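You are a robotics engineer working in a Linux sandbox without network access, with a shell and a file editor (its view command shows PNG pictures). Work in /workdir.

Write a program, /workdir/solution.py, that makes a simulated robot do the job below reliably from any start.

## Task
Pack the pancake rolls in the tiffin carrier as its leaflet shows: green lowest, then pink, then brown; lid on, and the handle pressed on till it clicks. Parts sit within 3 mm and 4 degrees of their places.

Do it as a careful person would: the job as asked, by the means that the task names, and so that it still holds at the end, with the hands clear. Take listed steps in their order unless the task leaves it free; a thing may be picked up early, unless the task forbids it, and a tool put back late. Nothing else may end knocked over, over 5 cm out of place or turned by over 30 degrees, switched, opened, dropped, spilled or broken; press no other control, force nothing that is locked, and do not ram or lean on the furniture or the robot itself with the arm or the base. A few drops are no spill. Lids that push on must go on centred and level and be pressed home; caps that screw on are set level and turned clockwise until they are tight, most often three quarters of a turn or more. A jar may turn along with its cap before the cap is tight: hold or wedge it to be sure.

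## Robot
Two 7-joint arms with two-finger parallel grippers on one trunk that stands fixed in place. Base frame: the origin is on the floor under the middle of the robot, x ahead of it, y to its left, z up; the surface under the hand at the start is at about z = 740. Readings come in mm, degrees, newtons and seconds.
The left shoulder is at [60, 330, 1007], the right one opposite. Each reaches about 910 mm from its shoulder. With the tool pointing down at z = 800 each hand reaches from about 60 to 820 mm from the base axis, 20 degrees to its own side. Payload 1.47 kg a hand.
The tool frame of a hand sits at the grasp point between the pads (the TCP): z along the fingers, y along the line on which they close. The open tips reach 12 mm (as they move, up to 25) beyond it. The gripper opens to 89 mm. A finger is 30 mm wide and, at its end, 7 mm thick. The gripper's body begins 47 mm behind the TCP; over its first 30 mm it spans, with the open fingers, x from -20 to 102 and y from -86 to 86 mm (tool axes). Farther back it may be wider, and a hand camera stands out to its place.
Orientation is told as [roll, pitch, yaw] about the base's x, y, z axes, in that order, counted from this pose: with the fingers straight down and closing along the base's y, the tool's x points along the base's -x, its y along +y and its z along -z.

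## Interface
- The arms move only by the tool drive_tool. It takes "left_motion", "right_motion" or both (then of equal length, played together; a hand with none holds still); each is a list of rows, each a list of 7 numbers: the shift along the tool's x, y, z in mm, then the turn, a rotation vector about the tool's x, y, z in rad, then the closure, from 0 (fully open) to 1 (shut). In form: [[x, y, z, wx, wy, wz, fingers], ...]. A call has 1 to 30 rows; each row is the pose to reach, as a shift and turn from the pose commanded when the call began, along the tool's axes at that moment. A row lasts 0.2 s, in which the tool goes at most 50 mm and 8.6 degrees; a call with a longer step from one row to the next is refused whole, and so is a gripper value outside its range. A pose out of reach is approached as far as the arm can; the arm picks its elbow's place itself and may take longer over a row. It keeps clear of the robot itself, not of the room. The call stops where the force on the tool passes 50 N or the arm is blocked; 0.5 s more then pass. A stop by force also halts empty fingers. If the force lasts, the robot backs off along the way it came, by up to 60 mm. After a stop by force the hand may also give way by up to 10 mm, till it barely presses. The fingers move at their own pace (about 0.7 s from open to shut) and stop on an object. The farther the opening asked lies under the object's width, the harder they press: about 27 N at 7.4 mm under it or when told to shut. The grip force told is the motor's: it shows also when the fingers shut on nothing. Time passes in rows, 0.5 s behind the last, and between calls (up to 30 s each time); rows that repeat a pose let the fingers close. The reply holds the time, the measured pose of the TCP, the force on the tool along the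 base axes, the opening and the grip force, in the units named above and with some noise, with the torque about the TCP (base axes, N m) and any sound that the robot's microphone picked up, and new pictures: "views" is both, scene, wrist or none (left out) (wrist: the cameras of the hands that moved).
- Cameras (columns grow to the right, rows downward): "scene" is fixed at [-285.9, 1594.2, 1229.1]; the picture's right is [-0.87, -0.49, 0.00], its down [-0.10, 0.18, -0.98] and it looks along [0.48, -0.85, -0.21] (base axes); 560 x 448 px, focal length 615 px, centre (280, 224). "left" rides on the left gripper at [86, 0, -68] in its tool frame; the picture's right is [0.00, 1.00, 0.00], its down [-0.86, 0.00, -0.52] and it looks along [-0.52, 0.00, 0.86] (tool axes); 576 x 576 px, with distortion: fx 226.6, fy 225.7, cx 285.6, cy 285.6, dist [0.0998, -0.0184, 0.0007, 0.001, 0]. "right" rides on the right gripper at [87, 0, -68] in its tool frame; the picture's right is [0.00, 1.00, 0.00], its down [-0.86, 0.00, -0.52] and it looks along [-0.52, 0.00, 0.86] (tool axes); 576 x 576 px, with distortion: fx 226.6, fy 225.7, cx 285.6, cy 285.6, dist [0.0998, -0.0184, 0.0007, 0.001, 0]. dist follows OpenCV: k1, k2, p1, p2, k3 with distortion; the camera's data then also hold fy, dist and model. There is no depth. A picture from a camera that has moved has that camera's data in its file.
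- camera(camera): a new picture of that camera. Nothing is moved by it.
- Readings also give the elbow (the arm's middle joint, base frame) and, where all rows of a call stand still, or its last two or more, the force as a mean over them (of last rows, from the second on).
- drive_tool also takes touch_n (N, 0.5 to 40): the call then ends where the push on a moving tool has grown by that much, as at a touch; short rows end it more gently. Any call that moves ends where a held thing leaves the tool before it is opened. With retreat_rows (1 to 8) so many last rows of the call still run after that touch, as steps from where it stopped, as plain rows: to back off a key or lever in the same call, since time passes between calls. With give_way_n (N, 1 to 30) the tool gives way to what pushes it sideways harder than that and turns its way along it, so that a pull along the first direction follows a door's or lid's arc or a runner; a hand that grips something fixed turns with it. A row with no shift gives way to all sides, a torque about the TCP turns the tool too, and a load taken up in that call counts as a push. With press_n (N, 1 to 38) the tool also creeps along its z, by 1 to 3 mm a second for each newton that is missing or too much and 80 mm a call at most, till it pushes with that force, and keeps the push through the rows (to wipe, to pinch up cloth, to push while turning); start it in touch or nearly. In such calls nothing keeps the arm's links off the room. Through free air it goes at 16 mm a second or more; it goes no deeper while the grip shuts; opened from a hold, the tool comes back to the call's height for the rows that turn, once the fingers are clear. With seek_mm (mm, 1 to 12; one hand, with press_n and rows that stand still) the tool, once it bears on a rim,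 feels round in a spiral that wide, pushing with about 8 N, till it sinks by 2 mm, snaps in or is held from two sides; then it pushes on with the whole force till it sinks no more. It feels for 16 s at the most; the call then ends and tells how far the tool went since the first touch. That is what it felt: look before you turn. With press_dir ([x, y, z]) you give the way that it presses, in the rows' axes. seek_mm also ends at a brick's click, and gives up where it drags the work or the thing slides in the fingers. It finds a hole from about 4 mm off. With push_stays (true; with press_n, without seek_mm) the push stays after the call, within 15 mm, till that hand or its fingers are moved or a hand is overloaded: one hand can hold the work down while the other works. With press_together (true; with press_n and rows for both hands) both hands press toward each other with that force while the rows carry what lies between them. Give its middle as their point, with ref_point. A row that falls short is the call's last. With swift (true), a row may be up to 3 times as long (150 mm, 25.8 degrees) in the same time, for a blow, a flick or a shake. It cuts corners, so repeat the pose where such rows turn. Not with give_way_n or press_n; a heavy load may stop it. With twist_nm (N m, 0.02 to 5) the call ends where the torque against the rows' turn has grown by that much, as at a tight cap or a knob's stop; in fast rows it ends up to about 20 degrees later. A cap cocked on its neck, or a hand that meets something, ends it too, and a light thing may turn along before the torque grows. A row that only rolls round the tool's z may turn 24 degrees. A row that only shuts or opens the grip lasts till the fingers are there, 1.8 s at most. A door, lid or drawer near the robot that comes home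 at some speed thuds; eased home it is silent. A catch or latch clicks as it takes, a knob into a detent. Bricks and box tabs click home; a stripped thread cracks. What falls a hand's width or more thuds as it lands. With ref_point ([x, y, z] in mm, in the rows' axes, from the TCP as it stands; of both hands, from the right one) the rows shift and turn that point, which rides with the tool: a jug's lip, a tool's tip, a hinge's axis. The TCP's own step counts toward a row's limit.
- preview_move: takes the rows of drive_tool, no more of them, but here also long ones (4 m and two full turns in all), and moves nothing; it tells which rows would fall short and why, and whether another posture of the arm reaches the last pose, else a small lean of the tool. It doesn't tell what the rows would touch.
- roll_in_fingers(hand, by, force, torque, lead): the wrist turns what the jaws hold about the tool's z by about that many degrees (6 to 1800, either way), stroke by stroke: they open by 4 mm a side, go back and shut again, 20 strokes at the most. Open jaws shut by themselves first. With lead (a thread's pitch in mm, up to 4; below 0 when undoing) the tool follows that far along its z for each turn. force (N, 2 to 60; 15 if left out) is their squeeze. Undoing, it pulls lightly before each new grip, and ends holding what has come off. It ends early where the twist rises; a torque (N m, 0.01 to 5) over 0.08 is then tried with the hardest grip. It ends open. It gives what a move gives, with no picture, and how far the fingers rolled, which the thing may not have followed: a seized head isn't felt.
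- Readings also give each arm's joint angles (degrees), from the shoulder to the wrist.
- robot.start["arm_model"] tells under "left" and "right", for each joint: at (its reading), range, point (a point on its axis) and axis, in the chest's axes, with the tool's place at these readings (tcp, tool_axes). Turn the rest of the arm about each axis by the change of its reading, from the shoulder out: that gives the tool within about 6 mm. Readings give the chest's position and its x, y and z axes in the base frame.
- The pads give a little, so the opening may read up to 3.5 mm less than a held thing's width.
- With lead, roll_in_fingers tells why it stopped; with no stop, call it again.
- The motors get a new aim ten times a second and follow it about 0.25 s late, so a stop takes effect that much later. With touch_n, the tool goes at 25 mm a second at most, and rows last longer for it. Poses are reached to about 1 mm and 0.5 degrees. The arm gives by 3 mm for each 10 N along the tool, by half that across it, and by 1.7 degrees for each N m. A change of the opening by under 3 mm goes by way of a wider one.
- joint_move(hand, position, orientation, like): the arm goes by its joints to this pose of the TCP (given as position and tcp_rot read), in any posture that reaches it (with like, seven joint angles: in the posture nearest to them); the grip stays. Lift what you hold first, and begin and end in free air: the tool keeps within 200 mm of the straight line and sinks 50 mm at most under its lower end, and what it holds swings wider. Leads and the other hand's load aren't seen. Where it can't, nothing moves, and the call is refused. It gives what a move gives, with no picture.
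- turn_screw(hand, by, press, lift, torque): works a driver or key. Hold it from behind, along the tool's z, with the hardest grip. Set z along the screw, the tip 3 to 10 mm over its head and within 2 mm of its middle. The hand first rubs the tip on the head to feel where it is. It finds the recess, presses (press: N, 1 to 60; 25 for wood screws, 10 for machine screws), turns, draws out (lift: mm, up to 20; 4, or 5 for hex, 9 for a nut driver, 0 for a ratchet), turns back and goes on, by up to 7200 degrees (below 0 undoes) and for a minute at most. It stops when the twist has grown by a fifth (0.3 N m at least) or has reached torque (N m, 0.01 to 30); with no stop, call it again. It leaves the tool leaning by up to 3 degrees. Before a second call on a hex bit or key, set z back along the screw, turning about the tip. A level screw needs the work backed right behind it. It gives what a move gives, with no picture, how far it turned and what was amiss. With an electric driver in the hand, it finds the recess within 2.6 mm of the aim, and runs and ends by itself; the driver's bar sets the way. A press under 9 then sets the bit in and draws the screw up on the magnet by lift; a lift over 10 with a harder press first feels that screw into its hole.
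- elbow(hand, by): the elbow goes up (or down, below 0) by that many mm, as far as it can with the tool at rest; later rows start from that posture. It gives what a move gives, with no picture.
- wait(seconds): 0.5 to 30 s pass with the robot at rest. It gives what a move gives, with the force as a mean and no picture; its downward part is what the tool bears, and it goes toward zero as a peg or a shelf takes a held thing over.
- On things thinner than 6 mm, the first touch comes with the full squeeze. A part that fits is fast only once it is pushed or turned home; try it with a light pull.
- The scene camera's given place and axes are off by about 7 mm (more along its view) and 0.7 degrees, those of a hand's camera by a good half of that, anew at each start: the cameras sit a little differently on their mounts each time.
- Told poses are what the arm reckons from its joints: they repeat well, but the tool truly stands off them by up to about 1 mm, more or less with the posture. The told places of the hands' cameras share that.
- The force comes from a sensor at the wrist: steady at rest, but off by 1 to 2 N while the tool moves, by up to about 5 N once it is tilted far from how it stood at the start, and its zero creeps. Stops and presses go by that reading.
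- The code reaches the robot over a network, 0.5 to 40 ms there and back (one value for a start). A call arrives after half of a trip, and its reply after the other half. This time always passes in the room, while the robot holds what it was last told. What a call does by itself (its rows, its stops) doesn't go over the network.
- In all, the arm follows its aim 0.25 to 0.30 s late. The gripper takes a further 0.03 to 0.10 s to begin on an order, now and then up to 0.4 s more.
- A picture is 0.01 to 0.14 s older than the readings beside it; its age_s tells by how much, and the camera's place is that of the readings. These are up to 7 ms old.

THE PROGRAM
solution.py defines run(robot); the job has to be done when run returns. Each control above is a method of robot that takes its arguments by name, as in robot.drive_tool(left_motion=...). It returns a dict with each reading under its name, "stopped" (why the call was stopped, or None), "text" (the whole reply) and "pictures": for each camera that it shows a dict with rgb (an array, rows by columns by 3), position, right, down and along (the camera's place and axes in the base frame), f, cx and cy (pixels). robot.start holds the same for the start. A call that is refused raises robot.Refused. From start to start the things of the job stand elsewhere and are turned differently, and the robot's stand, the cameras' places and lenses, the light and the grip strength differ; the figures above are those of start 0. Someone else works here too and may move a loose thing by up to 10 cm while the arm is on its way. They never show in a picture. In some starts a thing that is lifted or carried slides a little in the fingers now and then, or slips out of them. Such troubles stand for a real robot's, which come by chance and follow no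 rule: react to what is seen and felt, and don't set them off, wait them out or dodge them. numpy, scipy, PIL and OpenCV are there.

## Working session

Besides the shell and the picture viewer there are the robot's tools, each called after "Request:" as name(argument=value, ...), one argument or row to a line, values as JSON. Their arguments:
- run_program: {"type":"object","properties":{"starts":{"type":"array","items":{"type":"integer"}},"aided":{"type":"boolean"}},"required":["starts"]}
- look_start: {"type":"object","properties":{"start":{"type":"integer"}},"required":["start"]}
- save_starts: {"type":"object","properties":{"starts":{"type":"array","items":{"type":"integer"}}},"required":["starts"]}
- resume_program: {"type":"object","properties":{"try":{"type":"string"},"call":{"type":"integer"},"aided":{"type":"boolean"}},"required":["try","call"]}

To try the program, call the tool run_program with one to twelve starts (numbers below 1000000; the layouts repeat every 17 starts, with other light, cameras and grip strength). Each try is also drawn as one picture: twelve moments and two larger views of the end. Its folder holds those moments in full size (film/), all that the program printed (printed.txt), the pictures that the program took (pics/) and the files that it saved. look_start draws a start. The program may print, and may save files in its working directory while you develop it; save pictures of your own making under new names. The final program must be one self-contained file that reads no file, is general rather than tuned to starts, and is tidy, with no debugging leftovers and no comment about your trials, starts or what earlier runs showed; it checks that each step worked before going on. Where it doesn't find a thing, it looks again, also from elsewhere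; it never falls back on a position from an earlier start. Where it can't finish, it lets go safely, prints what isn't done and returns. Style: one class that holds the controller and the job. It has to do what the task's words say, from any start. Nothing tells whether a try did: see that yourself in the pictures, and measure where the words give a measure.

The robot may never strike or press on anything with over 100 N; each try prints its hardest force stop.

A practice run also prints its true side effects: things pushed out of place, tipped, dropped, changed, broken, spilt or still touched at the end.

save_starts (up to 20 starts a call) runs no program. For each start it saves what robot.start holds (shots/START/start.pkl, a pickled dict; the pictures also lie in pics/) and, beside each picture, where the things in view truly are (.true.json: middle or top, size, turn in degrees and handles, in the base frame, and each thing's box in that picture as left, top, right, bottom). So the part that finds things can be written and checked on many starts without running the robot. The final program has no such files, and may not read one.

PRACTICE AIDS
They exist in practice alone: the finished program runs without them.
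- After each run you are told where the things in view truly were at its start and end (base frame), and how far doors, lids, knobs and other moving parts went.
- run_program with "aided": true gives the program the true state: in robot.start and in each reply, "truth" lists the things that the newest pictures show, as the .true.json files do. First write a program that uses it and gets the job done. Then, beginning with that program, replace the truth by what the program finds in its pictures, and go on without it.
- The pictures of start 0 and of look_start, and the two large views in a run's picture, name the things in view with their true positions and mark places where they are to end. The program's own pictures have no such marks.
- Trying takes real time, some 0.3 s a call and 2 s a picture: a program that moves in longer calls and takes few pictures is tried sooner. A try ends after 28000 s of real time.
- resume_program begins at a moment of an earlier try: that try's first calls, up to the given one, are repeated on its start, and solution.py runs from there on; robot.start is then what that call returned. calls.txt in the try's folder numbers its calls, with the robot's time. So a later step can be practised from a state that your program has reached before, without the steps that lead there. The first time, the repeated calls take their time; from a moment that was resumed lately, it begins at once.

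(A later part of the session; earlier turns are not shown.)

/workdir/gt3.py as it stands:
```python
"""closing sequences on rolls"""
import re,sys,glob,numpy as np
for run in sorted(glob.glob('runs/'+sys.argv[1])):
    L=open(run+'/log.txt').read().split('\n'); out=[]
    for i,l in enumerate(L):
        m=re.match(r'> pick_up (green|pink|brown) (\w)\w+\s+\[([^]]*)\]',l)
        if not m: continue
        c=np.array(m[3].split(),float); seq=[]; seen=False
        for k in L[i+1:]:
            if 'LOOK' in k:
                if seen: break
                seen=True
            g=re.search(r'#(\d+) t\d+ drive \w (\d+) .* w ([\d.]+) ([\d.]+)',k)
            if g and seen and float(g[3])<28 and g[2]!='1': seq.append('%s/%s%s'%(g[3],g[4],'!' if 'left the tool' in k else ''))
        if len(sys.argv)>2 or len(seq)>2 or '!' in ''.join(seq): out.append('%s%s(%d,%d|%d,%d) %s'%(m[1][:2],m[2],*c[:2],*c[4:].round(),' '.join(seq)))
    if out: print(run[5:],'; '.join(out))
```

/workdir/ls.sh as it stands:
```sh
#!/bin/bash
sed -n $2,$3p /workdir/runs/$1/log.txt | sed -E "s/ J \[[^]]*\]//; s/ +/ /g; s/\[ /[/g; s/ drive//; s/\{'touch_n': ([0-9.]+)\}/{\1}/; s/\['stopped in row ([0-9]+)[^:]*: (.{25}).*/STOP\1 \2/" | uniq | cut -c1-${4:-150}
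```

```bash
cd /workdir && cat src/40_look.py src/50_find.py
```

```text
    # ---------------------------------------------------------------- looking

    def look(self):
        """A picture from the working hand, with a mask of the pixels that the hand leaves free."""
        picture = self.robot.camera(camera=self.hand)["pictures"][self.hand]
        axes = np.array([picture["right"], picture["down"], picture["along"]], float).T
        told = pose_of(picture["position"], Rotation.from_matrix(axes).as_matrix())
        lens = np.array([[picture["f"], 0, picture["cx"]], [0, picture.get("fy", picture["f"]), picture["cy"]],
                         [0, 0, 1]])
        view = SimpleNamespace(hand=self.hand, rgb=np.asarray(picture["rgb"], np.float32), told=told, lens=lens,
                               distortion=np.array(picture.get("dist", np.zeros(5)), float), tool=self.tool,
                               opening=round(self.state[f"{self.hand}_grip_width"]))
        self.place_camera(view)
        return view

    def place_camera(self, view):
        view.camera = view.told @ self.mount[view.hand]
        hidden = np.zeros(view.rgb.shape[:2], np.uint8)
        for piece in hand_shape(view.opening).fingers:
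            cv2.fillConvexPoly(hidden, cv2.convexHull(project(view, apply(view.tool, piece)).astype(np.int32)), 1)
        hidden[int(project(view, apply(view.tool, [28, 0, -48]))[1]):] = 1
        view.free = 1 - cv2.dilate(hidden, np.ones((9, 9), np.uint8)).astype(np.float32)

    def calibrate(self):
        """Turns the hand about its camera to learn how that sits on its mount. Gives the pictures taken."""
        side, views = SIDE[self.hand], []
        for x, y, azimuth, lean, tilt in ((540, 220, -100, 0, 22), (580, 220, -30, 0, 3), (560, 200, 0, 0, 28),
                                          (585, 180, 0, 22, 22), (535, 180, 80, 0, 25), (530, 215, 10, -20, 20)):
            axes = attitude(azimuth * side, lean * side, tilt)
            self.move(pose_of([x, y * side, TABLE_Z + 345] - axes @ CAMERA_IN_TOOL, axes))
            views.append(self.look())
        lines, seen = self.track_corners(views[2], views)

        def misses(mount):
            cameras = np.array([view.told @ nudge(mount) for view in views])
            eyes, along = cameras[:, :3, 3], np.einsum("vij,vpj->vpi", cameras[:, :3, :3], lines)
            across = (np.eye(3) - along[..., None] * along[..., None, :]) * seen[..., None, None]
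            points = np.linalg.solve(across.sum(0), np.einsum("vpij,vj->pi", across, eyes)[..., None])[..., 0]
            errors = (unit(points - eyes[:, None]) - along)[seen] * views[0].lens[0, 0]
            return np.r_[errors.ravel(), mount / [40, 40, 40, 4, 4, 4]]

        mount = np.zeros(6)
        for scale in (1.0, 0.2):
            mount = least_squares(misses, mount, loss="cauchy", f_scale=scale).x
        self.mount[self.hand] = nudge(mount)
        for view in views:
            self.place_camera(view)
        return views

    @staticmethod
    def track_corners(first, views):
        """Sight lines of the first view's corners in all views, and where they were really found."""
        def texture(rgb):
            grey = np.log(blur(rgb.mean(axis=2), 0.8) + 15)
            return np.clip(128 + 220 * (grey - blur(grey, 5)), 0, 255).astype(np.uint8)

        def inner(free):
            return cv2.erode((free > 0.99).astype(np.uint8), np.ones((31, 31), np.uint8), borderValue=0)

        level, shape, template = TABLE_Z + 20, first.free.shape, texture(first.rgb)
        corners = cv2.goodFeaturesToTrack(template, 250, 0.02, 8, mask=inner(first.free), blockSize=7)
        if corners is None:
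            raise RuntimeError("a hand camera shows nothing")
        ground = on_level(first, np.indices(shape)[::-1].transpose(1, 2, 0), level).reshape(*shape, 3)
        lines, seen = [], []
        for view in views:
            pixels = project(view, ground)
            warped = texture(sample(view.rgb, pixels))
            there, found, _ = cv2.calcOpticalFlowPyrLK(template, warped, corners, None, winSize=(15, 15), maxLevel=2)
            back, _, _ = cv2.calcOpticalFlowPyrLK(warped, template, there, None, winSize=(15, 15), maxLevel=2)
            seen.append((found[:, 0] > 0) & (norm(back - corners, axis=2)[:, 0] < 0.3)
                        & (sample(inner(sample(view.free, pixels)), there[:, 0]) > 0))
            lines.append(sight_lines(view, project(view, on_level(first, there, level))))
        keep = np.sum(seen, axis=0) >= 4
        return np.array(lines)[:, keep], np.array(seen)[:, keep]

    # ---------------------------------------------------------------- finding parts

    @staticmethod
    def tints(rgb):
        logs = np.log(rgb + 6)
        return np.stack([logs[..., 0] - logs[..., 1], logs[..., 2] - logs[..., 1], np.log(rgb.mean(axis=-1) + 6)], -1)

    def learn_table_colour(self, views):
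        tints = np.vstack([self.tints(blur(view.rgb, 1.5))[view.free > 0] for view in views])
        greenish = (tints[:, 0] < -0.1) & (tints[:, 0] > -0.45) & (tints[:, 1] > -0.35)
        self.table_colour[self.hand] = np.median(tints[greenish], axis=0)

    def likeness(self, rgb, colour, hand):
        """From 0 to 1, how well pixels of a hand's camera match a named colour."""
        tints, (low, high) = self.tints(rgb) - self.table_colour[hand], np.array(COLOURS[colour], np.float32).T
        inside = np.minimum(tints - low, high - tints) / np.float32([0.1, 0.16, 0.4])
        return np.clip(0.5 + inside.min(axis=-1), 0, 1)

    @staticmethod
    def outline(thing, view, spacing=2.5):
        """Points, tangents, normals and colours of a part's edges in a view."""
        pieces = []
        for points, colour, thickness in PARTS[thing.kind].outlines:
            points, tangents, normals = silhouette(apply(thing.pose, points), view.camera[:3, 3], spacing)
            pieces.append((points + thickness * normals, tangents, normals, np.full(len(points), colour)))
        return [np.concatenate(column) for column in zip(*pieces)]

    def visible(self, points, view, thing):
        """Which points of a part show in a view, past the hand, the part itself and the other parts."""
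        shown = in_picture(view, points)
        way = view.camera[:3, 3] - points
        steps = np.minimum(np.r_[4:70:2.0, 70:260:3.0], norm(way, axis=1)[:, None])
        probes = points[:, None] + unit(way)[:, None] * steps[..., None]
        screens = [thing] * (thing.kind not in LAYERS) + self.others(thing, self.load)
        if self.load and self.load is not thing:
            screens.append(SimpleNamespace(kind=self.load.kind, pose=view.tool @ self.in_hand))
        for other in screens:
            near = shown[:, None] & (norm(probes - other.pose[:3, 3], axis=2) < PARTS[other.kind].radius)
            if near.any():
                near[near] = distance_to(other, probes[near]) < (-0.7 if other is thing else 0.5)
                shown &= ~near.any(axis=1)
        return shown

    def share_visible(self, thing, view):
        return self.visible(self.outline(thing, view, 8)[0], view, thing).mean()

    def edge_profiles(self, view, points, tangents, normals, colours, reach):
        """Edge strength across an outline, in half pixels to either side, and the size of a pixel there."""
        centres = project(view, points)
        along = unit(project(view, points + 0.1 * tangents) - centres)
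        outward = (project(view, points + 0.1 * normals) - centres) * 10
        outward -= along * (outward * along).sum(axis=1, keepdims=True)
        steps = np.arange(-2 * reach - 5, 2 * reach + 6) / 2
        lines = centres[:, None] + unit(outward)[:, None] * steps[:, None]
        rgb = sum(sample(view.rgb, lines + along[:, None] * shift) for shift in (-2, -1, 0, 1, 2)) / 5
        rgb = (rgb[:, :-2] + rgb[:, 1:-1] + rgb[:, 2:]) / 3
        inner, outer = rgb[:, :-8], rgb[:, 8:]
        strength = norm(rgb[:, 5:-3] - rgb[:, 3:-5], axis=2) / (rgb.mean(axis=(1, 2))[:, None] + 25)
        for colour in set(colours) - {""}:
            rows = colours == colour
            if colour in COLOURS:
                fall = self.likeness(inner[rows], colour, view.hand) - self.likeness(outer[rows], colour, view.hand)
                strength[rows] *= np.clip(2 * fall, 0, 1)
            else:
                strength[rows] *= (inner[rows].sum(axis=2) < outer[rows].sum(axis=2)) == (colour == "dark")
        strength *= sample(view.free, lines[:, 5:-5]) > 0.5
        return strength, 1 / np.maximum(norm(outward, axis=1), 1e-3)

    def match_edges(self, thing, view, reach):
        """For each visible outline point: how it moves with the part, and its edge's distance and strength."""
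        edges = self.outline(thing, view)
        shown = self.visible(edges[0], view, thing)
        if not shown.any():
            return np.zeros((0, 6)), np.zeros(0), np.zeros(0)
        points, tangents, normals, colours = (column[shown] for column in edges)
        strength, pixel = self.edge_profiles(view, points, tangents, normals, colours, reach)
        before, here, after = strength[:, :-2], strength[:, 1:-1], strength[:, 2:]
        offsets = (np.arange(1 - 2 * reach, 2 * reach)
                   + ((after - before) / np.maximum(4 * here - 2 * (after + before), 1e-6)).clip(-1, 1)) / 2
        peaks = (here > before) * (here >= after) * sureness(here)
        best = np.arange(len(points)), (peaks * np.exp(-(offsets / reach) ** 2)).argmax(axis=1)
        local, facing = apply(inv(thing.pose), points), normals @ thing.pose[:3, :3]
        return np.c_[facing, np.radians(np.cross(local, facing))] / pixel[:, None], offsets[best], peaks[best]

    def fit(self, thing, views, freedom=RESTING, searches=SEARCH):
        """Moves a part's pose onto the edges that the views show. Gives the share of its outline that is found.

        The freedom is how far off the pose may be, along and about the part's own axes.
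        """
        prior, change, stiffness = thing.pose, np.zeros(6), 4 / np.square(freedom)
        fewest, found = 0.2 * len(self.outline(thing, views[0])[0]), 0.0
        for reach in searches:
            rows, misses, weights = map(np.concatenate, zip(*(self.match_edges(thing, view, reach) for view in views)))
            step = np.zeros(6)
            for scale in (reach, reach / 2, reach / 4, reach / 4):
                trust = weights / (1 + ((misses - rows @ step) / scale) ** 2) ** 2
                step = np.linalg.solve(rows.T * trust @ rows + np.diag(stiffness),
                                       rows.T @ (trust * misses) - stiffness * change)
            change += step
            thing.pose = prior @ nudge(change)
            found = weights @ (abs(misses - rows @ step) < 1.3) / max(len(rows), fewest)
        return found

    def confirm(self, thing, views, freedom=RESTING, searches=SEARCH, enough=0.45):
        """How well the views show a part about where it is believed to be, or zero. Its pose is refined."""
        believed, results = thing.pose, []
        for reaches in (searches, (4, 3, 2, 2)):
            thing.pose = believed
            results.append((self.fit(thing, views, freedom, reaches), thing.pose))
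            if results[-1][0] > 0.72:
                break
        found, pose = max(results, key=lambda result: result[0])
        thing.pose = pose if found > enough else believed
        return found if found > enough else 0.0

    def best_turn(self, thing, views, within=90, step=2.0):
        """Turns a round part so that its lugs or posts lie on the strongest edges."""
        def score(pose):
            total = 0.0
            for view in views:
                edges = self.outline(SimpleNamespace(kind=thing.kind, pose=pose), view)
                outer = norm(apply(inv(pose), edges[0])[:, :2], axis=1) > 74
                strength = self.edge_profiles(view, *(column[outer] for column in edges), 2)[0].max(axis=1)
                total += (sureness(strength) - 0.5) @ in_picture(view, edges[0][outer])
            return total

        thing.pose = max((thing.pose @ pose_of(yaw=yaw) for yaw in np.arange(-within, within, step)), key=score)

    def recognise(self, thing, views, freedom, searches, enough):
        """Confirms a part that, if it is round, may be turned any way."""
        if thing.kind in ("frame", "tin") and self.confirm(thing, views, freedom, searches, enough=0.2):
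            self.best_turn(thing, views)
        return self.confirm(thing, views, freedom, searches, enough)

    def from_above(self, views, colour, level):
        """A map of how well each place at a height matches a colour; zero where no view shows it."""
        ground, total, seen = MAP + level * UP, 0, 0
        for view in views:
            pixels = project(view, ground)
            weight = sample(view.free, pixels) * (300 / norm(ground - view.camera[:3, 3], axis=2)) ** 4
            total = total + weight * sample(self.likeness(blur(view.rgb, 0.8), colour, view.hand), pixels)
            seen = seen + weight
        return (total / np.maximum(seen, 0.02)).astype(np.float32)

    def find_table(self, views):
        """Finds the table, and its far right corner, by which the walls and the shelf are placed."""
        table = self.from_above(views, "table", TABLE_Z)
        rows, columns = (np.flatnonzero(table.sum(axis=axis) * MAP_STEP > 200) for axis in (1, 0))
        self.on_table[rows[0]:rows[-1], columns[0]:columns[-1]] = True
        self.corner = MAP[rows[-1], columns[0]] + TABLE_Z * UP

    def floor_under(self, place):
        """The height of the table or the tray at a place."""
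        trays = [thing for thing in self.others() if "tray" in thing.kind]
        return TABLE_Z + TRAY_FLOOR * any(distance_to(thing, np.r_[place[:2], TABLE_Z]) < 0 for thing in trays)

    def candidates(self, kind, views, floor=None):
        """Poses at which the views show a part's patch of colour, the likeliest first."""
        colour, height, size = PARTS[kind].patch
        match = self.from_above(views, colour, (floor or TABLE_Z + 2) + height) * self.on_table
        for thing in self.others():
            if colour == "grey" == PARTS[thing.kind].patch[0] and thing.kind != kind:
                match *= distance_to(thing, MAP + (TABLE_Z + 2) * UP) > 2
        half = int(norm(size) / 2 / MAP_STEP) + 8
        offsets = (np.indices((2 * half + 1,) * 2).transpose(1, 2, 0) - half) * MAP_STEP
        yaws = np.arange(-180, 0, min(10.0, 900 / size[0])) if len(size) == 2 else [0.0]
        scores, poses = [], []
        for yaw in yaws:
            local = abs(offsets @ pose_of(yaw=yaw)[:2, :2]) if len(size) == 2 else norm(offsets, axis=2)[..., None]
            beyond = (local - np.array(size) / 2).max(axis=2)
            inside, around = beyond < 0, (beyond > 2) & (beyond < 12)
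            scores.append(cv2.filter2D(match, -1, inside / inside.sum() - around / around.sum()))
        score, turn = np.max(scores, axis=0), np.argmax(scores, axis=0)
        score *= MAP[..., 0] < self.corner[0] - 80
        while score.max() > 0.15 and len(poses) < PARTS[kind].count + 6:
            at = np.unravel_index(score.argmax(), score.shape)
            place = MAP[at] + (floor or self.floor_under(MAP[at])) * UP
            poses.append(pose_of(place, yaw=yaws[turn[at]]) @ PARTS[kind].stance)
            score[norm(MAP - MAP[at], axis=2) < np.clip(0.6 * size[0], 30, 60)] = 0
        return poses

    def identify(self, thing, poses, views, freedom=RESTING):
        """Takes the pose that the part's outline bears out best and that no twin has. Tells whether there is one."""
        def taken(pose):
            return any(distance_to(twin, pose[:3, 3]) < 4 for twin in self.others(thing) if twin.kind == thing.kind)

        def hidden(view):
            core = apply(thing.pose, block((-20, 0, 20), [0], [0]))
            return self.share_visible(thing, view) < 0.25 or (
                thing.kind in LAYERS and not self.visible(core, view, thing).any())

        chosen, most = None, 0.0
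        for pose in itertools.filterfalse(taken, poses):
            thing.pose = pose
            best = sorted(views, key=lambda view: -self.share_visible(thing, view) / gap(view.camera, pose)[0])[:3]
            if hidden(best[0]):
                continue
            found = self.recognise(thing, best, freedom, SEARCH, enough=0.5)
            if found > most + 0.1 and not taken(thing.pose):
                chosen, most = thing.pose, found
            if most > 0.7:
                break
        thing.pose = chosen
        return chosen is not None
```

```bash
cd /workdir && grep -h RES runs/049*/log.txt | sort | cut -c1-200 | grep -v "RES [IJKM]"; python3 - <<'E'
import re,glob,numpy as np
f=[];w=[]
for d in glob.glob('runs/047*'):
    ff=[];ww=[]
    for l in open(d+'/log.txt'):
        m=re.match(r' +#(\d+) t\d+ (?:drive|elbow) (\w).* w (\S+) (\S+)',l)
        if m and 34<float(m[3])<38: ff.append(float(m[4])); ww.append(float(m[3]))
    print(d,len(ff),np.mean(ff).round(2),np.std(ff).round(2),max(ff),np.mean(ww).round(2),np.std(ww).round(2))
E
```

```text
RES F (36, 26.0, 8, 0) 26.0/0.6(2.3) 26.5/1.0(2.4) 26.9/1.3(2.3) 26.0/0.7(2.4) 26.5/1.0(2.4) 26.9/0.5(2.3) 26.0/0.7(2.4) 26.5/0.4(2.5)
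RES F (36, 26.0, 8, 0) 26.0/0.7(2.4) 26.4/1.1(2.4) 26.4/0.8(2.4) 26.0/1.3(2.3) 26.4/0.7(2.4) 26.8/1.2(2.4) 26.0/1.2(2.4) 26.4/0.4(2.4)
RES F (36, 26.0, 8, 0) 26.0/1.1(2.3) 26.5/1.1(2.4) 26.5/1.6(2.4) 26.0/0.8(2.4) 26.5/0.4(2.3) 26.8/1.0(2.3) 26.0/0.5(2.3) 26.5/0.9(2.4)
RES F (36, 26.0, 8, 0) 26.8/1.0(2.3) 26.5/0.6(2.3) 26.5/0.4(2.4) 26.0/1.0(2.3) 26.5/0.9(2.4) 26.8/1.0(2.4) 26.0/1.6(2.3) 26.5/1.4(2.4)
RES G (29.2, 25.6, 8, 0) 25.5/0.8(2.2) 26.0/0.0!(1.7) 26.0/0.1(2.1) 26.0/0.1(2.1) 26.0/0.1(2.2) 26.0/0.2(2.1) 26.0/0.1(2.1) 26.0/0.1(2.2)
RES G (29.2, 25.6, 8, 0) 25.5/0.9(2.2) 26.0/1.6(2.4) 24.4/1.5(2.1) 25.5/1.1(2.1) 26.0/0.7(2.2) 24.4/2.3(2.2) 25.5/1.0(2.2) 26.0/0.5(2.1)
RES G (29.2, 25.6, 8, 0) 25.6/0.6(2.1) 26.0/0.8(2.2) 24.4/2.0(2.1) 25.6/1.0(2.2) 26.0/1.1(2.1) 24.4/1.9(2.2) 25.6/1.2(2.2) 26.0/1.2(2.1)
RES G (29.2, 25.6, 8, 0) 25.6/1.2(2.2) 26.0/0.6(2.2) 24.3/2.0(2.2) 25.6/0.8(2.2) 26.0/0.9(2.2) 26.0/0.9!(1.5) 24.3/1.5(2.2) 25.6/1.2(2.2)
RES H (28.4, 25.0, 8, 0) 25.3/1.1(2.2) 25.6/0.6(2.1) 24.3/1.8(2.2) 24.9/0.0!(1.6) 25.3/0.2(2.2) 25.3/0.1(2.1) 25.3/0.1(2.2) 25.3/0.1(2.2)
RES H (28.4, 25.0, 8, 0) 25.5/0.8(2.1) 24.4/2.2(2.1) 25.2/0.1!(1.8) 25.2/0.1(2.2) 25.2/0.0(2.2) 25.2/0.1(2.1) 25.2/0.1(2.1) 25.2/0.1(2.2)
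RES H (28.4, 25.0, 8, 0) 25.5/0.9(2.1) 25.5/0.0!(1.7) 25.5/0.0(2.2) 25.5/0.1(2.1) 25.5/0.0(2.1) 25.5/0.0(2.2) 25.5/0.1(2.1) 25.5/0.0(2.1)
RES H (28.4, 25.0, 8, 0) 25.6/1.3(2.2) 24.8/0.0!(1.7) 25.2/0.3(2.2) 25.2/0.0(2.1) 25.2/0.1(2.2) 25.2/0.0(2.1) 25.2/0.1(2.2) 25.2/0.2(2.2)
RES N (36, 25.6, 8, 0) 24.3/1.9(2.6) 26.0/1.3(2.4) 26.0/1.3!(1.7) 26.0/0.2!(1.6) 26.0/0.1(2.4) 26.0/0.1(2.4) 26.0/0.0(2.3) 26.0/0.1(2.4)
RES N (36, 25.6, 8, 0) 25.6/1.0(2.4) 26.0/1.2(2.4) 24.4/1.5(2.4) 25.6/0.8(2.4) 26.0/1.0(2.3) 24.4/1.8(2.4) 25.6/0.9(2.3) 26.0/1.1(2.4)
RES N (36, 25.6, 8, 0) 26.0/0.7(2.3) 25.5/0.0!(1.7) 25.5/0.0(2.3) 25.5/0.1(2.3) 25.5/0.0(2.4) 25.5/0.0(2.3) 25.5/0.1(2.3) 25.5/0.1(2.3)
RES N (36, 25.6, 8, 0) 26.0/1.4(2.4) 24.4/1.5(2.6) 25.5/1.1(2.3) 26.0/0.7(2.3) 25.5/0.9(2.4) 26.0/0.8(2.4) 23.9/2.0(2.4) 26.0/0.1!(2.0)
RES O (26.5, 24.4, 8, 0) 23.9/2.2(2.4) 24.3/2.3(2.4) 24.3/2.1(2.4) 24.3/1.4(2.3) 24.3/2.0(2.4) 24.3/1.9(2.4) 24.3/1.6(2.4) 24.3/1.7(2.1)
RES O (26.5, 24.4, 8, 0) 24.7/1.4(2.3) 24.4/1.8(2.4) 24.4/1.4(2.4) 24.4/2.0(2.4) 24.4/1.3(2.2) 24.4/2.0(2.3) 24.4/1.6(2.3) 24.4/1.7(2.4)
RES O (26.5, 24.4, 8, 0) 24.7/1.4(2.4) 24.4/1.8(2.3) 24.4/1.6(2.3) 24.4/2.2(2.4) 24.4/1.7(2.5) 24.4/1.4(2.3) 24.4/1.8(2.4) 24.4/1.9(2.1)
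RES O (26.5, 24.4, 8, 0) 24.8/0.0!(1.6) 24.8/0.0(2.1) 24.8/0.1(2.2) 24.4/0.0(2.2) 24.8/0.1(2.2) 24.8/0.0(2.2) 24.4/0.8(2.5) 24.8/0.0(2.2)
runs/047_start73 49 0.06 0.06 0.2 35.7 0.2
runs/047_start50 67 0.07 0.08 0.4 35.95 0.59
runs/047_start68 60 0.06 0.07 0.2 35.97 0.56
runs/047_start75 65 0.07 0.07 0.3 35.89 0.53
runs/047_start55 61 0.05 0.07 0.3 35.74 0.56
runs/047_start78 76 0.08 0.09 0.5 35.89 0.48
runs/047_start60 76 0.06 0.07 0.3 35.92 0.63
runs/047_start67 29 0.03 0.05 0.2 35.68 0.13
runs/047_start79 73 0.06 0.06 0.2 35.84 0.59
runs/047_start84 56 0.07 0.07 0.2 36.0 0.58
runs/047_start70 81 0.07 0.08 0.5 36.08 0.42
runs/047_start69 41 0.07 0.08 0.4 35.92 0.13
```

```bash
cd /workdir && grep -n "^>\|^!!\|misfit" runs/047_start69/log.txt | grep -v "locate_carrier\|check_load\|let_go\|add_" | cut -c1-120 | head -120
```

```text
1:> survey 
188:> complete tin 
189:> search lid 
276:> move_aside green 
277:> pick_up green left   [769.1 117.  772.8  63.4  15.   12. ]
303:> put_aside 
311:> search green 
321:> lay_flat 
322:> stroke green  
323:> move_aside green 
324:> pick_up green left   [ 777.9  114.   773.3 -118.3  -15.     0. ]
349:> put_aside 
362:> lay_flat 
363:> stroke green  
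383:> search green 
403:> pick_up tin left   [639.9 277.6 787.7  45.5   0.2  18.8]
416:> thread_tin 
456:   misfit tin 0.98 [ 0.2 -2.9  5.1]
457:> complete green 
464:> centre_top 
488:> centre_top 
511:> centre_top 
534:> centre_top 
553:> centre_top 
575:> pick_up green right   [ 554.1 -264.7  777.1  -27.4  -15.    19. ]
592:> lay_roll -1 
625:   misfit green 0.48 [-42.8  -1.2  15.9]
626:   misfit green 0.68 [-42.8  -1.2  15.9]
627:> pick_up green left   [495.6 127.6 773.1 -21.6  15.   19. ]
640:> lay_roll 1 
648:> search green 
664:> lay_flat 
665:> stroke green  
680:> search green 
701:   misfit green 0.50 [-42.8  -1.3  15.6]
702:   misfit green 0.90 [-42.8  -1.3  15.6]
703:> ease_roll green -1 
732:   misfit green 0.47 [-43.4   0.4  15.8]
733:   misfit green 0.19 [-43.4   0.4  15.8]
734:> pick_up green left   [488.6 123.5 770.5 -25.8  15.   19.2]
764:> lay_roll 1 
798:   misfit green 0.85 [44.  -1.6 15.7]
800:   misfit green 0.25 [-42.8   0.   15.6]
801:   misfit green 1.68 [44.  -1.6 15.7]
802:> ease_roll green 1 
825:   misfit green 0.64 [43.9 -0.  15.5]
827:   misfit green 0.25 [-42.7   0.1  15.5]
828:   misfit green 1.43 [43.9 -0.  15.5]
829:> ease_roll green 1 
850:   misfit green 0.72 [44.1  0.7 15.5]
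852:   misfit green 0.21 [-42.6  -0.   15.7]
853:   misfit green 1.38 [44.1  0.7 15.5]
854:> ease_roll green 1 
877:   misfit green 0.54 [43.3  0.9 15.4]
879:   misfit green 0.24 [-42.7  -0.2  15.7]
880:   misfit green 1.23 [43.3  0.9 15.4]
881:> ease_roll green 1 
900:   misfit green 0.55 [43.4  0.8 15.3]
902:   misfit green 0.23 [-42.7   0.1  15.7]
903:   misfit green 1.34 [43.4  0.8 15.3]
904:   misfit green 0.63 [-42.7   0.1  15.7]
905:> pick_up green left   [374.  209.1 768.2   4.2   0.    0.9]
930:> lay_roll 0 
964:   misfit green 1.27 [ 3.4  1.8 16.6]
966:   misfit green 0.97 [44.6  1.2 15.8]
968:   misfit green 0.21 [-42.4   0.5  16.3]
969:   misfit green 1.91 [ 3.4  1.8 16.6]
970:> ease_roll green 0 
993:   misfit green 0.95 [ 2.7  0.8 16.5]
995:   misfit green 0.97 [44.5  1.4 15.8]
997:   misfit green 0.16 [-42.4   0.2  16.3]
998:   misfit green 1.70 [ 2.7  0.8 16.5]
999:> ease_roll green 0 
1014:   misfit green 0.97 [ 2.8  0.8 16.5]
1016:   misfit green 0.99 [44.7  1.2 15.8]
1018:   misfit green 0.20 [-42.5   0.3  16.4]
1019:   misfit green 1.74 [ 2.8  0.8 16.5]
1020:> ease_roll green 0 
1035:   misfit green 1.13 [ 3.3  0.8 16.4]
1037:   misfit green 0.97 [44.7  1.1 15.7]
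1039:   misfit green 0.21 [-42.5   0.4  16.3]
1040:   misfit green 1.89 [ 3.3  0.8 16.4]
1041:> ease_roll green 0 
1056:   misfit green 1.16 [ 3.3  0.9 16.5]
1058:   misfit green 0.98 [44.8  0.8 15.8]
1060:   misfit green 0.19 [-42.5   0.3  16.4]
1061:   misfit green 1.92 [ 3.3  0.9 16.5]
1062:   misfit green 1.74 [44.8  0.8 15.8]
1063:   misfit green 0.64 [-42.5   0.3  16.4]
1064:> pick_up green left   [652.7 103.1 783.2  -6.9  -0.    0. ]
1071:!! pick_up RuntimeError('the fingers met something beside the green')
1080:   misfit green 1.57 [ 4.6  0.8 16.1]
1082:   misfit green 1.14 [45.3  1.  15.6]
1084:   misfit green 0.20 [-42.6   0.2  16.2]
1085:   misfit green 2.35 [ 4.6  0.8 16.1]
1086:   misfit green 1.90 [45.3  1.  15.6]
1087:   misfit green 0.62 [-42.6   0.2  16.2]
1088:> move_aside green 
1089:> stroke green  
1090:!! move_aside LookupError('no hand can take the green')
```

```bash
cd /workdir && ./ls.sh 047_start69 440 575 170 | grep -v "^> loc\|elbow"
```

```text
 #208 t354 l 3 [588.7 120.5 941.3] [1.1 18.8 85.3] F [-0.1 -0.3 -1.8] w 5.9 27.5 
 #209 t355 l 2 {4} [588.7 124.6 942.9] [1.5 19.5 85.4] F [0.1 -0.3 -1.7] w 5.9 27.6 
 #210 t360 l 20 {3} [587.7 124. 913.5] [1.7 18.8 85.5] F [-0.1 -0.5 -1.5] w 5.9 27.5 
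 #211 t365 l 24 {4} [589.2 125.1 801.7] [1.2 19. 85.3] F [-0.5 -0.5 -1.8] w 5.9 27.5 
 #212 t368 l 9 {3} [589. 124.4 792.6] [1.2 19. 85.3] F [-0.2 -0.2 -1.3] w 5.9 27.8 STOP9 the force on the tool cha
> let_go 
 #213 t369 l 5 [589.3 124.2 792.1] [1.2 19. 85.3] F [0. -0.4 -0.3] w 16.1 0.0 
 #214 t371 l 6 [590.6 137. 829.6] [1.2 19. 85.3] F [-0.1 -0.2 -0.3] w 16.1 0.0 
 #216 t374 l 8 [656.3 171.4 968.3] [1. 19.1 85.3] F [-0.1 -0.4 -0.5] w 16.1 0.0 
 #217 LOOK frame [652.0, 112.0] -95 ti(-0.3,3.0,767|0,0)
 fit tin [217] sup 0.75 [656.6 111.7 747.6] -94.9 moved 2.6 0.5 err [1.6 -0.3 3.1] yaw 0.1 tilt 0.1/0
 fit frame [217] sup 0.85 [653.7 111.8 742.5] 85.1 moved 0.5 0.4 err [1.7 -0.2 2.5] yaw 0.1 tilt 0.0/0
 drift [0.2 -2.9 5.1]
> add_part tin 
 misfit tin 0.98 [0.2 -2.9 5.1]
> complete green 
 #218 t376 l 2 [659.9 170.6 968.5] [1. 19.1 85.3] F [-0.2 -0.2 -0.4] w 16.1 0.2 
 #219 LOOK frame [652.0, 112.0] -95 ti(-0.3,3.0,767|0,0)
 fit tin [219] sup 0.75 [656.4 111.8 747.5] -94.9 moved 0.2 0.1 err [1.4 -0.1 3. ] yaw 0.1 tilt 0.0/0
 fit frame [219] sup 0.88 [653.5 111.9 742.4] 85.1 moved 0.0 0.1 err [1.5 -0.1 2.4] yaw 0.1 tilt 0.0/0
 drift [0.1 -2.9 5.1]
> centre_top 
 #220 t380 l 13 [400.8 323.6 1032.7] [0.4 3.9 162.4] F [-0.3 -0.3 -0.2] w 16.1 0.0 
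 #222 t382 l 4 [339.7 358.9 1046.7] [-0.4 0.1 179.8] F [-0.3 0. -0.3] w 16.1 0.2 
 #223 t384 r 7 [453.7 -147.1 1006. ] [0. 8.7 -140.4] F [0.2 0.7 0.2] w 15.7 0.0 
 #225 t386 r 2 [486.6 -88.2 994.7] [0. 11. -129.4] F [0.3 -0.3 -0.2] w 15.7 0.1 
 #227 t390 r 7 [585.7 94.9 960.2] [-0.1 19.1 -95.3] F [0.1 0.2 0.3] w 15.7 0.1 
 #228 t395 r 6 {3} [585.6 93.1 849.7] [-0.1 19.1 -94.8] F [-0.1 0.5 -0.1] w 15.7 0.1 
 #229 LOOK frame [652.0, 112.0] -95 ti(-0.3,3.0,767|0,0)
 #230 t398 r 14 {3} [587. 114.1 792.3] [0.2 18.6 -94.7] F [-0.2 0.2 -0.4] w 15.7 0.0 
 #231 t400 r 5 [586.5 114.1 792.7] [0.2 18.8 -94.8] F [-0.2 0.1 0. ] w 5.9 27.1 
 #232 t402 r 9 {4} [584.1 114.1 792.6] [0. 18.8 -94.9] F [0.2 -0.3 0.3] w 5.9 27.1 
> let_go 
 #233 t404 r 5 [584.1 114. 792.3] [0. 18.8 -94.9] F [0.1 0.2 -0.3] w 16.1 0.1 
 #234 t406 r 6 [583.4 100.5 829.8] [0. 18.8 -94.9] F [-0.1 0.3 0.1] w 16.1 0.0 
 #235 t407 r 4 [585.1 94. 849.3] [-0.2 19.2 -94.9] F [0. -0.1 -0.3] w 16.1 0.0 
 #236 t410 r 8 [647.5 52.5 968.2] [0. 19.4 -94.9] F [0. 0.2 -0.2] w 16.1 0.0 
 #237 LOOK frame [653.0, 112.0] -95 ti(-1.0,-0.1,767|0,0)
 fit tin [237] sup 0.81 [652.2 113.9 746. ] -95.0 moved 2.8 0.1 err [-0.7 1. 1.5] yaw -0.0 tilt 0.0/0
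 fit frame [237] sup 0.83 [652.2 112.5 740.8] 84.6 moved 1.4 0.4 err [-0.8 0.5 0.8] yaw -0.4 tilt 0.0/0
 drift [1.4 0.1 5.2]
> centre_top 
 #238 t414 r 16 [338.4 -358. 1048.8] [0.1 0.2 179.9] F [0.5 0.4 0.3] w 16.1 0.1 
 #239 t415 l 3 [392.4 303.3 1028.4] [-0.3 3.9 -161.7] F [0. -0.2 -0.2] w 16.1 0.1 
 #241 t419 l 10 [564.2 114.4 965.6] [-0.1 17.8 -101. ] F [-0.4 -0.3 0. ] w 16.1 0.1 
 #243 t421 l 2 [580.9 95.8 959.6] [-0.2 18.9 -95.5] F [-0.3 0. 0.3] w 16.1 0.0 
 #244 t426 l 6 {3} [580.7 96.9 848. ] [0.2 19.1 -94.8] F [-0.2 0. 0. ] w 16.1 0.0 
 #245 LOOK frame [653.0, 112.0] -95 ti(-1.0,-0.1,767|0,0)
 #246 t430 l 13 {3} [583.1 115.1 791.7] [0.2 19.1 -94.8] F [-0.3 0. 0. ] w 16.1 0.0 
 #247 t431 l 5 [583.1 115.5 791.7] [-0.5 18.9 -95. ] F [-0.6 -0.5 0.1] w 5.9 27.9 
 #248 t433 l 7 {4} [583. 114.3 791.8] [0.3 18.9 -95.1] F [0. -0.1 0.8] w 5.9 27.0 
> let_go 
 #249 t435 l 5 [582.9 114.3 790.9] [0.3 18.8 -95.1] F [-0.3 0. 0. ] w 16.1 0.1 
 #250 t437 l 6 [580.8 101.1 829.1] [0.3 18.8 -95.1] F [-0.2 0.1 0.1] w 16.1 0.0 
 #251 t438 l 3 [581.1 96.5 848. ] [0.3 19.2 -94.7] F [-0.4 0. 0. ] w 16.1 0.0 
 #252 t440 l 7 [617.9 54.3 967.7] [0.3 19.3 -94.7] F [-0.3 -0.1 -0.1] w 16.1 0.1 
 #253 LOOK frame [652.0, 112.0] -95 ti(1.2,-1.9,767|-1,0)
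 fit tin [253] sup 0.75 [653.3 110.8 745.7] -95.3 moved 2.0 0.3 err [3.3 -0.2 1.2] yaw 0.7 tilt 0.1/0
 fit frame [253] sup 0.67 [655.7 113.1 740.6] 84.4 moved 3.3 0.0 err [3.7 1.1 0.6] yaw -0.6 tilt 0.0/0
 fit frame [253] sup 0.46 [654.1 112.2 740.6] 83.5 moved 1.6 0.9 err [2.1 0.2 0.6] yaw -1.5 tilt 0.0/0
 drift [-2.5 2.3 5.2]
> centre_top 
 #255 t444 l 9 [606.5 84.8 964.7] [0. 19.3 -159.8] F [0. -0.1 -0.2] w 16.1 0.0 
 #257 t447 l 4 [601.5 99.3 963.9] [0.1 19.3 171.4] F [0. -0.2 -0.1] w 16.1 0.0 
 #259 t451 l 13 [586.7 140.4 959.7] [0.1 19.1 84.6] F [0.1 -0.3 -0.5] w 16.1 0.1 
 #261 t457 l 6 {3} [586. 141.1 848.4] [0.2 19.1 84.8] F [0.2 -0.1 -0.1] w 16.1 0.0 
 #262 LOOK frame [652.0, 112.0] -95 ti(1.2,-1.9,767|-1,0)
 #263 t461 l 14 {3} [584.6 121.1 790.6] [-0.2 18.8 84.6] F [0. -0.1 -0.2] w 16.1 0.1 
 #264 t463 l 5 [585.1 121.3 790.6] [-0.1 18.8 84.8] F [1.7 0.3 -0.1] w 5.9 27.3 
 #265 t465 l 10 {4} [586.9 123.6 790.6] [0.1 19.2 84.5] F [-0.2 -0.1 -0.3] w 5.9 27.3 
> let_go 
 #266 t467 l 5 [586.9 123.6 790.7] [0.1 19.2 84.4] F [0. -0.1 -0.3] w 16.1 0.1 
 #267 t469 l 5 [587.9 136.8 828.7] [0. 19.2 84.4] F [-0.1 -0.2 -0.2] w 16.1 0.0 
 #268 t470 l 3 [586.1 140.6 847.4] [0. 19.2 85. ] F [0. -0.3 -0.4] w 16.1 0.1 
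 #269 t472 l 8 [661.6 171.2 968. ] [0. 19. 84.8] F [0. -0.1 -0.5] w 16.1 0.1 
 #270 LOOK frame [652.0, 111.0] -96 ti(-0.1,1.0,767|-1,0)
 fit tin [270] sup 0.76 [654.8 110.7 746.4] -96.6 moved 2.6 1.3 err [1.8 -0.3 1.9] yaw 0.4 tilt 0.0/0
 fit frame [270] sup 0.84 [653.2 111.7 741.3] 84.4 moved 1.9 1.3 err [1.2 0.8 1.3] yaw 0.4 tilt 0.0/0
 drift [-0.9 -1.7 5.1]
> centre_top 
 #271 t474 l 4 [725.5 126. 959.8] [-0.2 19. 83.5] F [0. -0.1 -0.4] w 16.1 0.1 
 #273 t480 l 6 {3} [726.2 126.2 848.1] [0. 18.7 83.2] F [-0.1 -0.1 -0.2] w 16.1 0.0 
 #274 LOOK frame [652.0, 111.0] -96 ti(-0.1,1.0,767|-1,0)
 #275 t484 l 13 {3} [724.4 107.2 791.8] [0.3 19.4 83.2] F [0. -0.2 -0.1] w 16.1 0.1 
 #276 t486 l 5 [724.5 107.2 791.6] [0.1 19.3 83.2] F [-0.2 -0.1 -0.3] w 5.9 27.4 
 #277 t488 l 8 {4} [723.2 107.5 791.8] [0.1 18.9 83.6] F [0.1 -0.1 -1.7] w 5.9 26.8 
> let_go 
 #278 t490 l 5 [722.3 107.7 792.2] [0.1 18.9 83.6] F [0.1 -0.2 -0.1] w 16.1 0.1 
 #279 t491 l 6 [724.1 120.9 829.9] [0.1 18.9 83.6] F [0.1 -0.2 -0.1] w 16.1 0.1 
 #280 t492 l 3 [726.5 126.2 848. ] [0.1 18.8 83.6] F [-0.1 -0.1 0. ] w 16.1 0.1 
 #282 t496 l 8 [659.8 171.9 968.1] [0.1 18.8 83.5] F [0.1 -0.1 -0.1] w 16.1 0.1 
 #283 LOOK frame [652.0, 111.0] -96 ti(-0.1,1.0,767|0,0)
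 fit tin [283] sup 0.75 [654.4 109.8 747.2] -95.6 moved 2.4 1.1 err [1.5 -1.2 2.7] yaw 0.4 tilt 0.0/0
 fit frame [283] sup 0.84 [653.1 111.1 742. ] 84.5 moved 1.9 1.0 err [1.1 0.1 2. ] yaw 0.5 tilt 0.0/0
 drift [-1.2 -1.5 5.2]
> centre_top 
 #284 t501 l 19 [609.3 137. 960.8] [0.1 3.7 -153.8] F [-0.1 0. -0.2] w 16.1 0.1 
 #286 t504 l 10 [585.7 122.3 957.7] [0.1 -4. -95.4] F [0.1 0. -0.1] w 16.1 0.1 
 #287 t509 l 6 {3} [585.9 121.4 853.1] [0.1 -4. -95.5] F [0. -0.1 0. ] w 16.1 0.0 
 #288 LOOK frame [652.0, 111.0] -96 ti(-0.1,1.0,767|0,0)
 #289 t513 l 14 {3} [584.9 117.7 792.6] [0. -4. -95.9] F [0. 0.1 0.1] w 16.1 0.2 
 #290 t515 l 5 [584.9 118.4 793.4] [0. -3.9 -95.8] F [-0.1 2. 1.3] w 5.6 27.2 
 #291 t517 l 7 {4} [583.9 117.7 793.5] [-0.1 -3.9 -95.7] F [-1.2 0.7 2.2] w 5.6 27.3 
> let_go 
 #292 t519 l 5 [583.9 117.6 792.4] [-0.1 -3.9 -95.7] F [-0.1 0.1 -0.1] w 16.1 0.0 
 #293 t520 l 6 [584.1 121. 832.8] [-0.1 -3.9 -95.7] F [0. 0.1 -0.1] w 16.1 0.0 
 #294 t522 l 4 [586.1 121.4 853. ] [-0.1 -3.9 -95.7] F [-0.1 0.1 -0.1] w 16.1 0.0 
 #295 t524 l 6 [601.7 88.7 963.8] [0.1 7.7 -95.3] F [0.1 0.3 0. ] w 16.1 0.0 
 #297 t526 l 3 [617.4 53.5 967.8] [-0.1 20.4 -95.8] F [-0.3 0. 0.1] w 16.1 0.1 
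 #298 LOOK frame [652.0, 110.0] -97 ti(2.1,-0.7,767|-1,0)
 fit tin [298] sup 0.78 [653.8 108.6 746.3] -97.2 moved 2.8 1.7 err [2.8 0.6 1.8] yaw 0.8 tilt 0.1/0
 fit frame [298] sup 0.76 [654.8 111. 741.2] 83.9 moved 2.7 1.0 err [2.8 1. 1.2] yaw 0.9 tilt 0.0/0
 drift [-2.6 0.8 5.2]
> add_rolls green 
> pick_up green right [554.1 -264.7 777.1 -27.4 -15. 19. ]
```

```bash
cd /workdir && python3 - <<'E'
import re,glob,pickle,numpy as np,collections
from types import SimpleNamespace
for d in sorted(glob.glob('runs/04[0-7]*')):
    try: L=open(d+'/log.txt').read()
    except: continue
    c=collections.Counter()
    for m in re.finditer(r'(gr|pi|br)\(([-\d.]+),([-\d.]+),(\d+)\|([-\d]+),(\d+)\)',L):
        z=int(m[4]); z0={'gr':761,'pi':806,'br':851}[m[1]]
        if abs(z-z0)<4 and int(m[6])>3: c[(m[1],round(float(m[2])/42),z-z0,int(m[6]))]+=1
    lost=re.findall(r'the (green|pink|brown) has left',L.split('END')[0]); miss=re.findall(r'missed the (green|pink|brown)',L.split('END')[0])
    print(d[5:],lost,miss,dict(c))
E
python3 gt3.py '047*'
```

```text
040_start28 [] [] {}
041_start28 [] [] {}
042_start35 [] [] {}
042_start36 [] [] {}
042_start38 ['pink'] [] {}
042_start39 [] [] {}
042_start40 ['pink'] [] {('pi', 0, 0, 180): 37}
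042_start41 [] [] {}
042_start43 [] [] {}
042_start44 [] [] {}
042_start45 [] [] {}
042_start47 [] [] {}
042_start49 ['brown', 'brown'] [] {}
042_start50 [] [] {}
043_start24 [] [] {}
044_start24 [] [] {}
045_start36 [] [] {}
045_start50 ['green', 'green'] [] {('gr', 0, 1, 80): 69}
045_start51 [] [] {}
045_start54 ['green'] [] {}
045_start55 [] [] {}
045_start57 [] [] {}
045_start59 [] [] {}
045_start60 ['pink', 'pink', 'pink'] [] {('pi', 0, 0, 81): 35}
045_start63 [] [] {}
045_start65 [] [] {}
045_start66 [] [] {}
045_start67 [] [] {('pi', -1, 1, 4): 5}
046_start3 [] [] {}
046_start50 [] [] {}
046_start60 [] [] {}
046_start9 [] [] {}
047_start50 [] [] {}
047_start55 [] [] {}
047_start60 [] [] {}
047_start67 [] [] {}
047_start68 [] [] {}
047_start69 ['green', 'green'] [] {}
047_start70 [] [] {}
047_start73 [] [] {}
047_start75 [] ['pink'] {}
047_start78 [] ['green'] {}
047_start79 ['brown'] [] {}
047_start84 [] [] {}
047_start50 brr(577,-438|18,31) 25.1/2.3! 24.8/1.6 25.1/1.7; brr(709,-314|7,31) 24.3/0.2! 24.3/1.2 24.3/1.2
047_start55 grl(493,87|0,10) 25.3/0.8! 25.3/1.1 25.3/1.2; pir(677,-225|15,25) 25.0/1.7! 25.0/1.5 25.0/1.4
047_start60 grr(387,-157|-15,25) 25.2/1.0! 25.2/0.9 25.2/1.3; grr(511,-295|15,25) 24.7/1.5 24.7/1.3!; grr(641,-205|0,19) 26.5/0.0! 24.7/0.0 23.9/1.2 24.4/1.0; pir(514,-168|-15,25) 24.7/1.2 24.7/0.9!; pir(357,-252|15,25) 24.7/2.5! 24.7/1.3 24.7/1.3; pir(582,-464|0,19) 27.6/0.0! 23.9/0.2 23.7/0.9 22.9/1.0 22.9/0.9; brr(422,-62|15,19) 25.2/1.2 24.7/1.3!
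047_start67 grl(496,91|-15,25) 24.4/0.1! 24.7/0.1 23.9/0.3 23.1/1.1 23.1/1.3; pir(694,-248|-7,37) 24.4/0.0! 24.4/0.0 23.7/0.1 22.9/1.1 22.9/0.9
047_start68 grr(330,-113|15,25) 24.4/0.1! 24.4/0.0 23.5/0.3 22.9/0.7 22.9/0.1; pir(516,-211|-15,25) 25.2/1.3! 24.4/0.7 23.5/1.1 23.5/1.0; brr(582,-308|-15,19) 24.4/0.7! 24.4/0.5 23.5/0.8 23.5/1.5
047_start69 grl(769,117|15,12) 26.9/0.1! 24.8/0.6 24.1/0.1 23.4/0.7 22.8/0.1!; grl(777,114|-15,0) 24.5/0.3 23.4/1.0 23.1/1.7 22.8/1.4 22.8/1.6; grl(495,127|15,19) 24.8/1.8 24.1/0.0!; grl(488,123|15,19) 24.8/2.1 24.5/1.7 24.5/1.7 23.4/3.3 23.4/3.0; grl(374,209|0,1) 24.5/0.3 23.4/0.9 23.1/1.3 22.8/1.8 22.8/1.2
047_start73 grr(633,-361|-15,25) 24.9/1.7! 24.9/1.6 24.9/1.5; pir(673,-203|-15,25) 24.9/2.1! 24.9/1.9 24.9/1.5; pir(569,-245|0,19) 24.3/0.0! 24.3/0.1 23.9/1.2 23.9/0.6; brr(673,-255|0,19) 24.9/0.0! 25.3/0.5 23.9/1.8! 23.6/1.1 23.6/0.7
047_start75 grr(627,-130|-15,19) 25.2/1.5! 25.2/1.2 25.2/1.6; pir(671,-195|0,19) 24.8/0.1 23.6/0.1 22.9/0.0 22.9/0.0; pir(584,-175|0,19) 24.8/1.1! 24.8/0.7 24.8/1.0; brr(728,-278|15,25) 24.8/1.4! 24.8/1.0 24.8/1.6
047_start78 grr(671,-195|-15,25) 24.4/2.3 25.6/3.7!; grr(564,-110|-15,19) 24.4/0.0 23.7/0.0 22.4/0.2 22.4/0.1; pir(463,-209|15,31) 24.8/1.6 24.8/1.8!; brr(581,-350|15,25) 24.8/0.9! 24.8/0.6 24.1/1.3 24.1/1.1!
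047_start79 grr(642,-176|15,25) 25.0/1.5! 25.0/1.9 24.3/1.3; grr(709,-316|0,10) 25.3/0.4! 25.0/0.9 24.3/1.0! 24.0/0.6 24.0/1.0; pir(555,-318|-15,25) 25.0/2.1 25.0/1.1!; pir(395,29|15,25) 25.3/0.7! 25.3/1.2 23.7/1.4 23.7/2.3; brr(386,-233|-15,19) 25.0/1.3 25.0/1.7 24.0/2.6 24.0/2.4; brl(370,140|0,0) 25.0/0.0! 25.0/0.3 24.3/0.6! 24.0/0.3 23.7/1.7! 23.0/1.2 23.0/0.7
```

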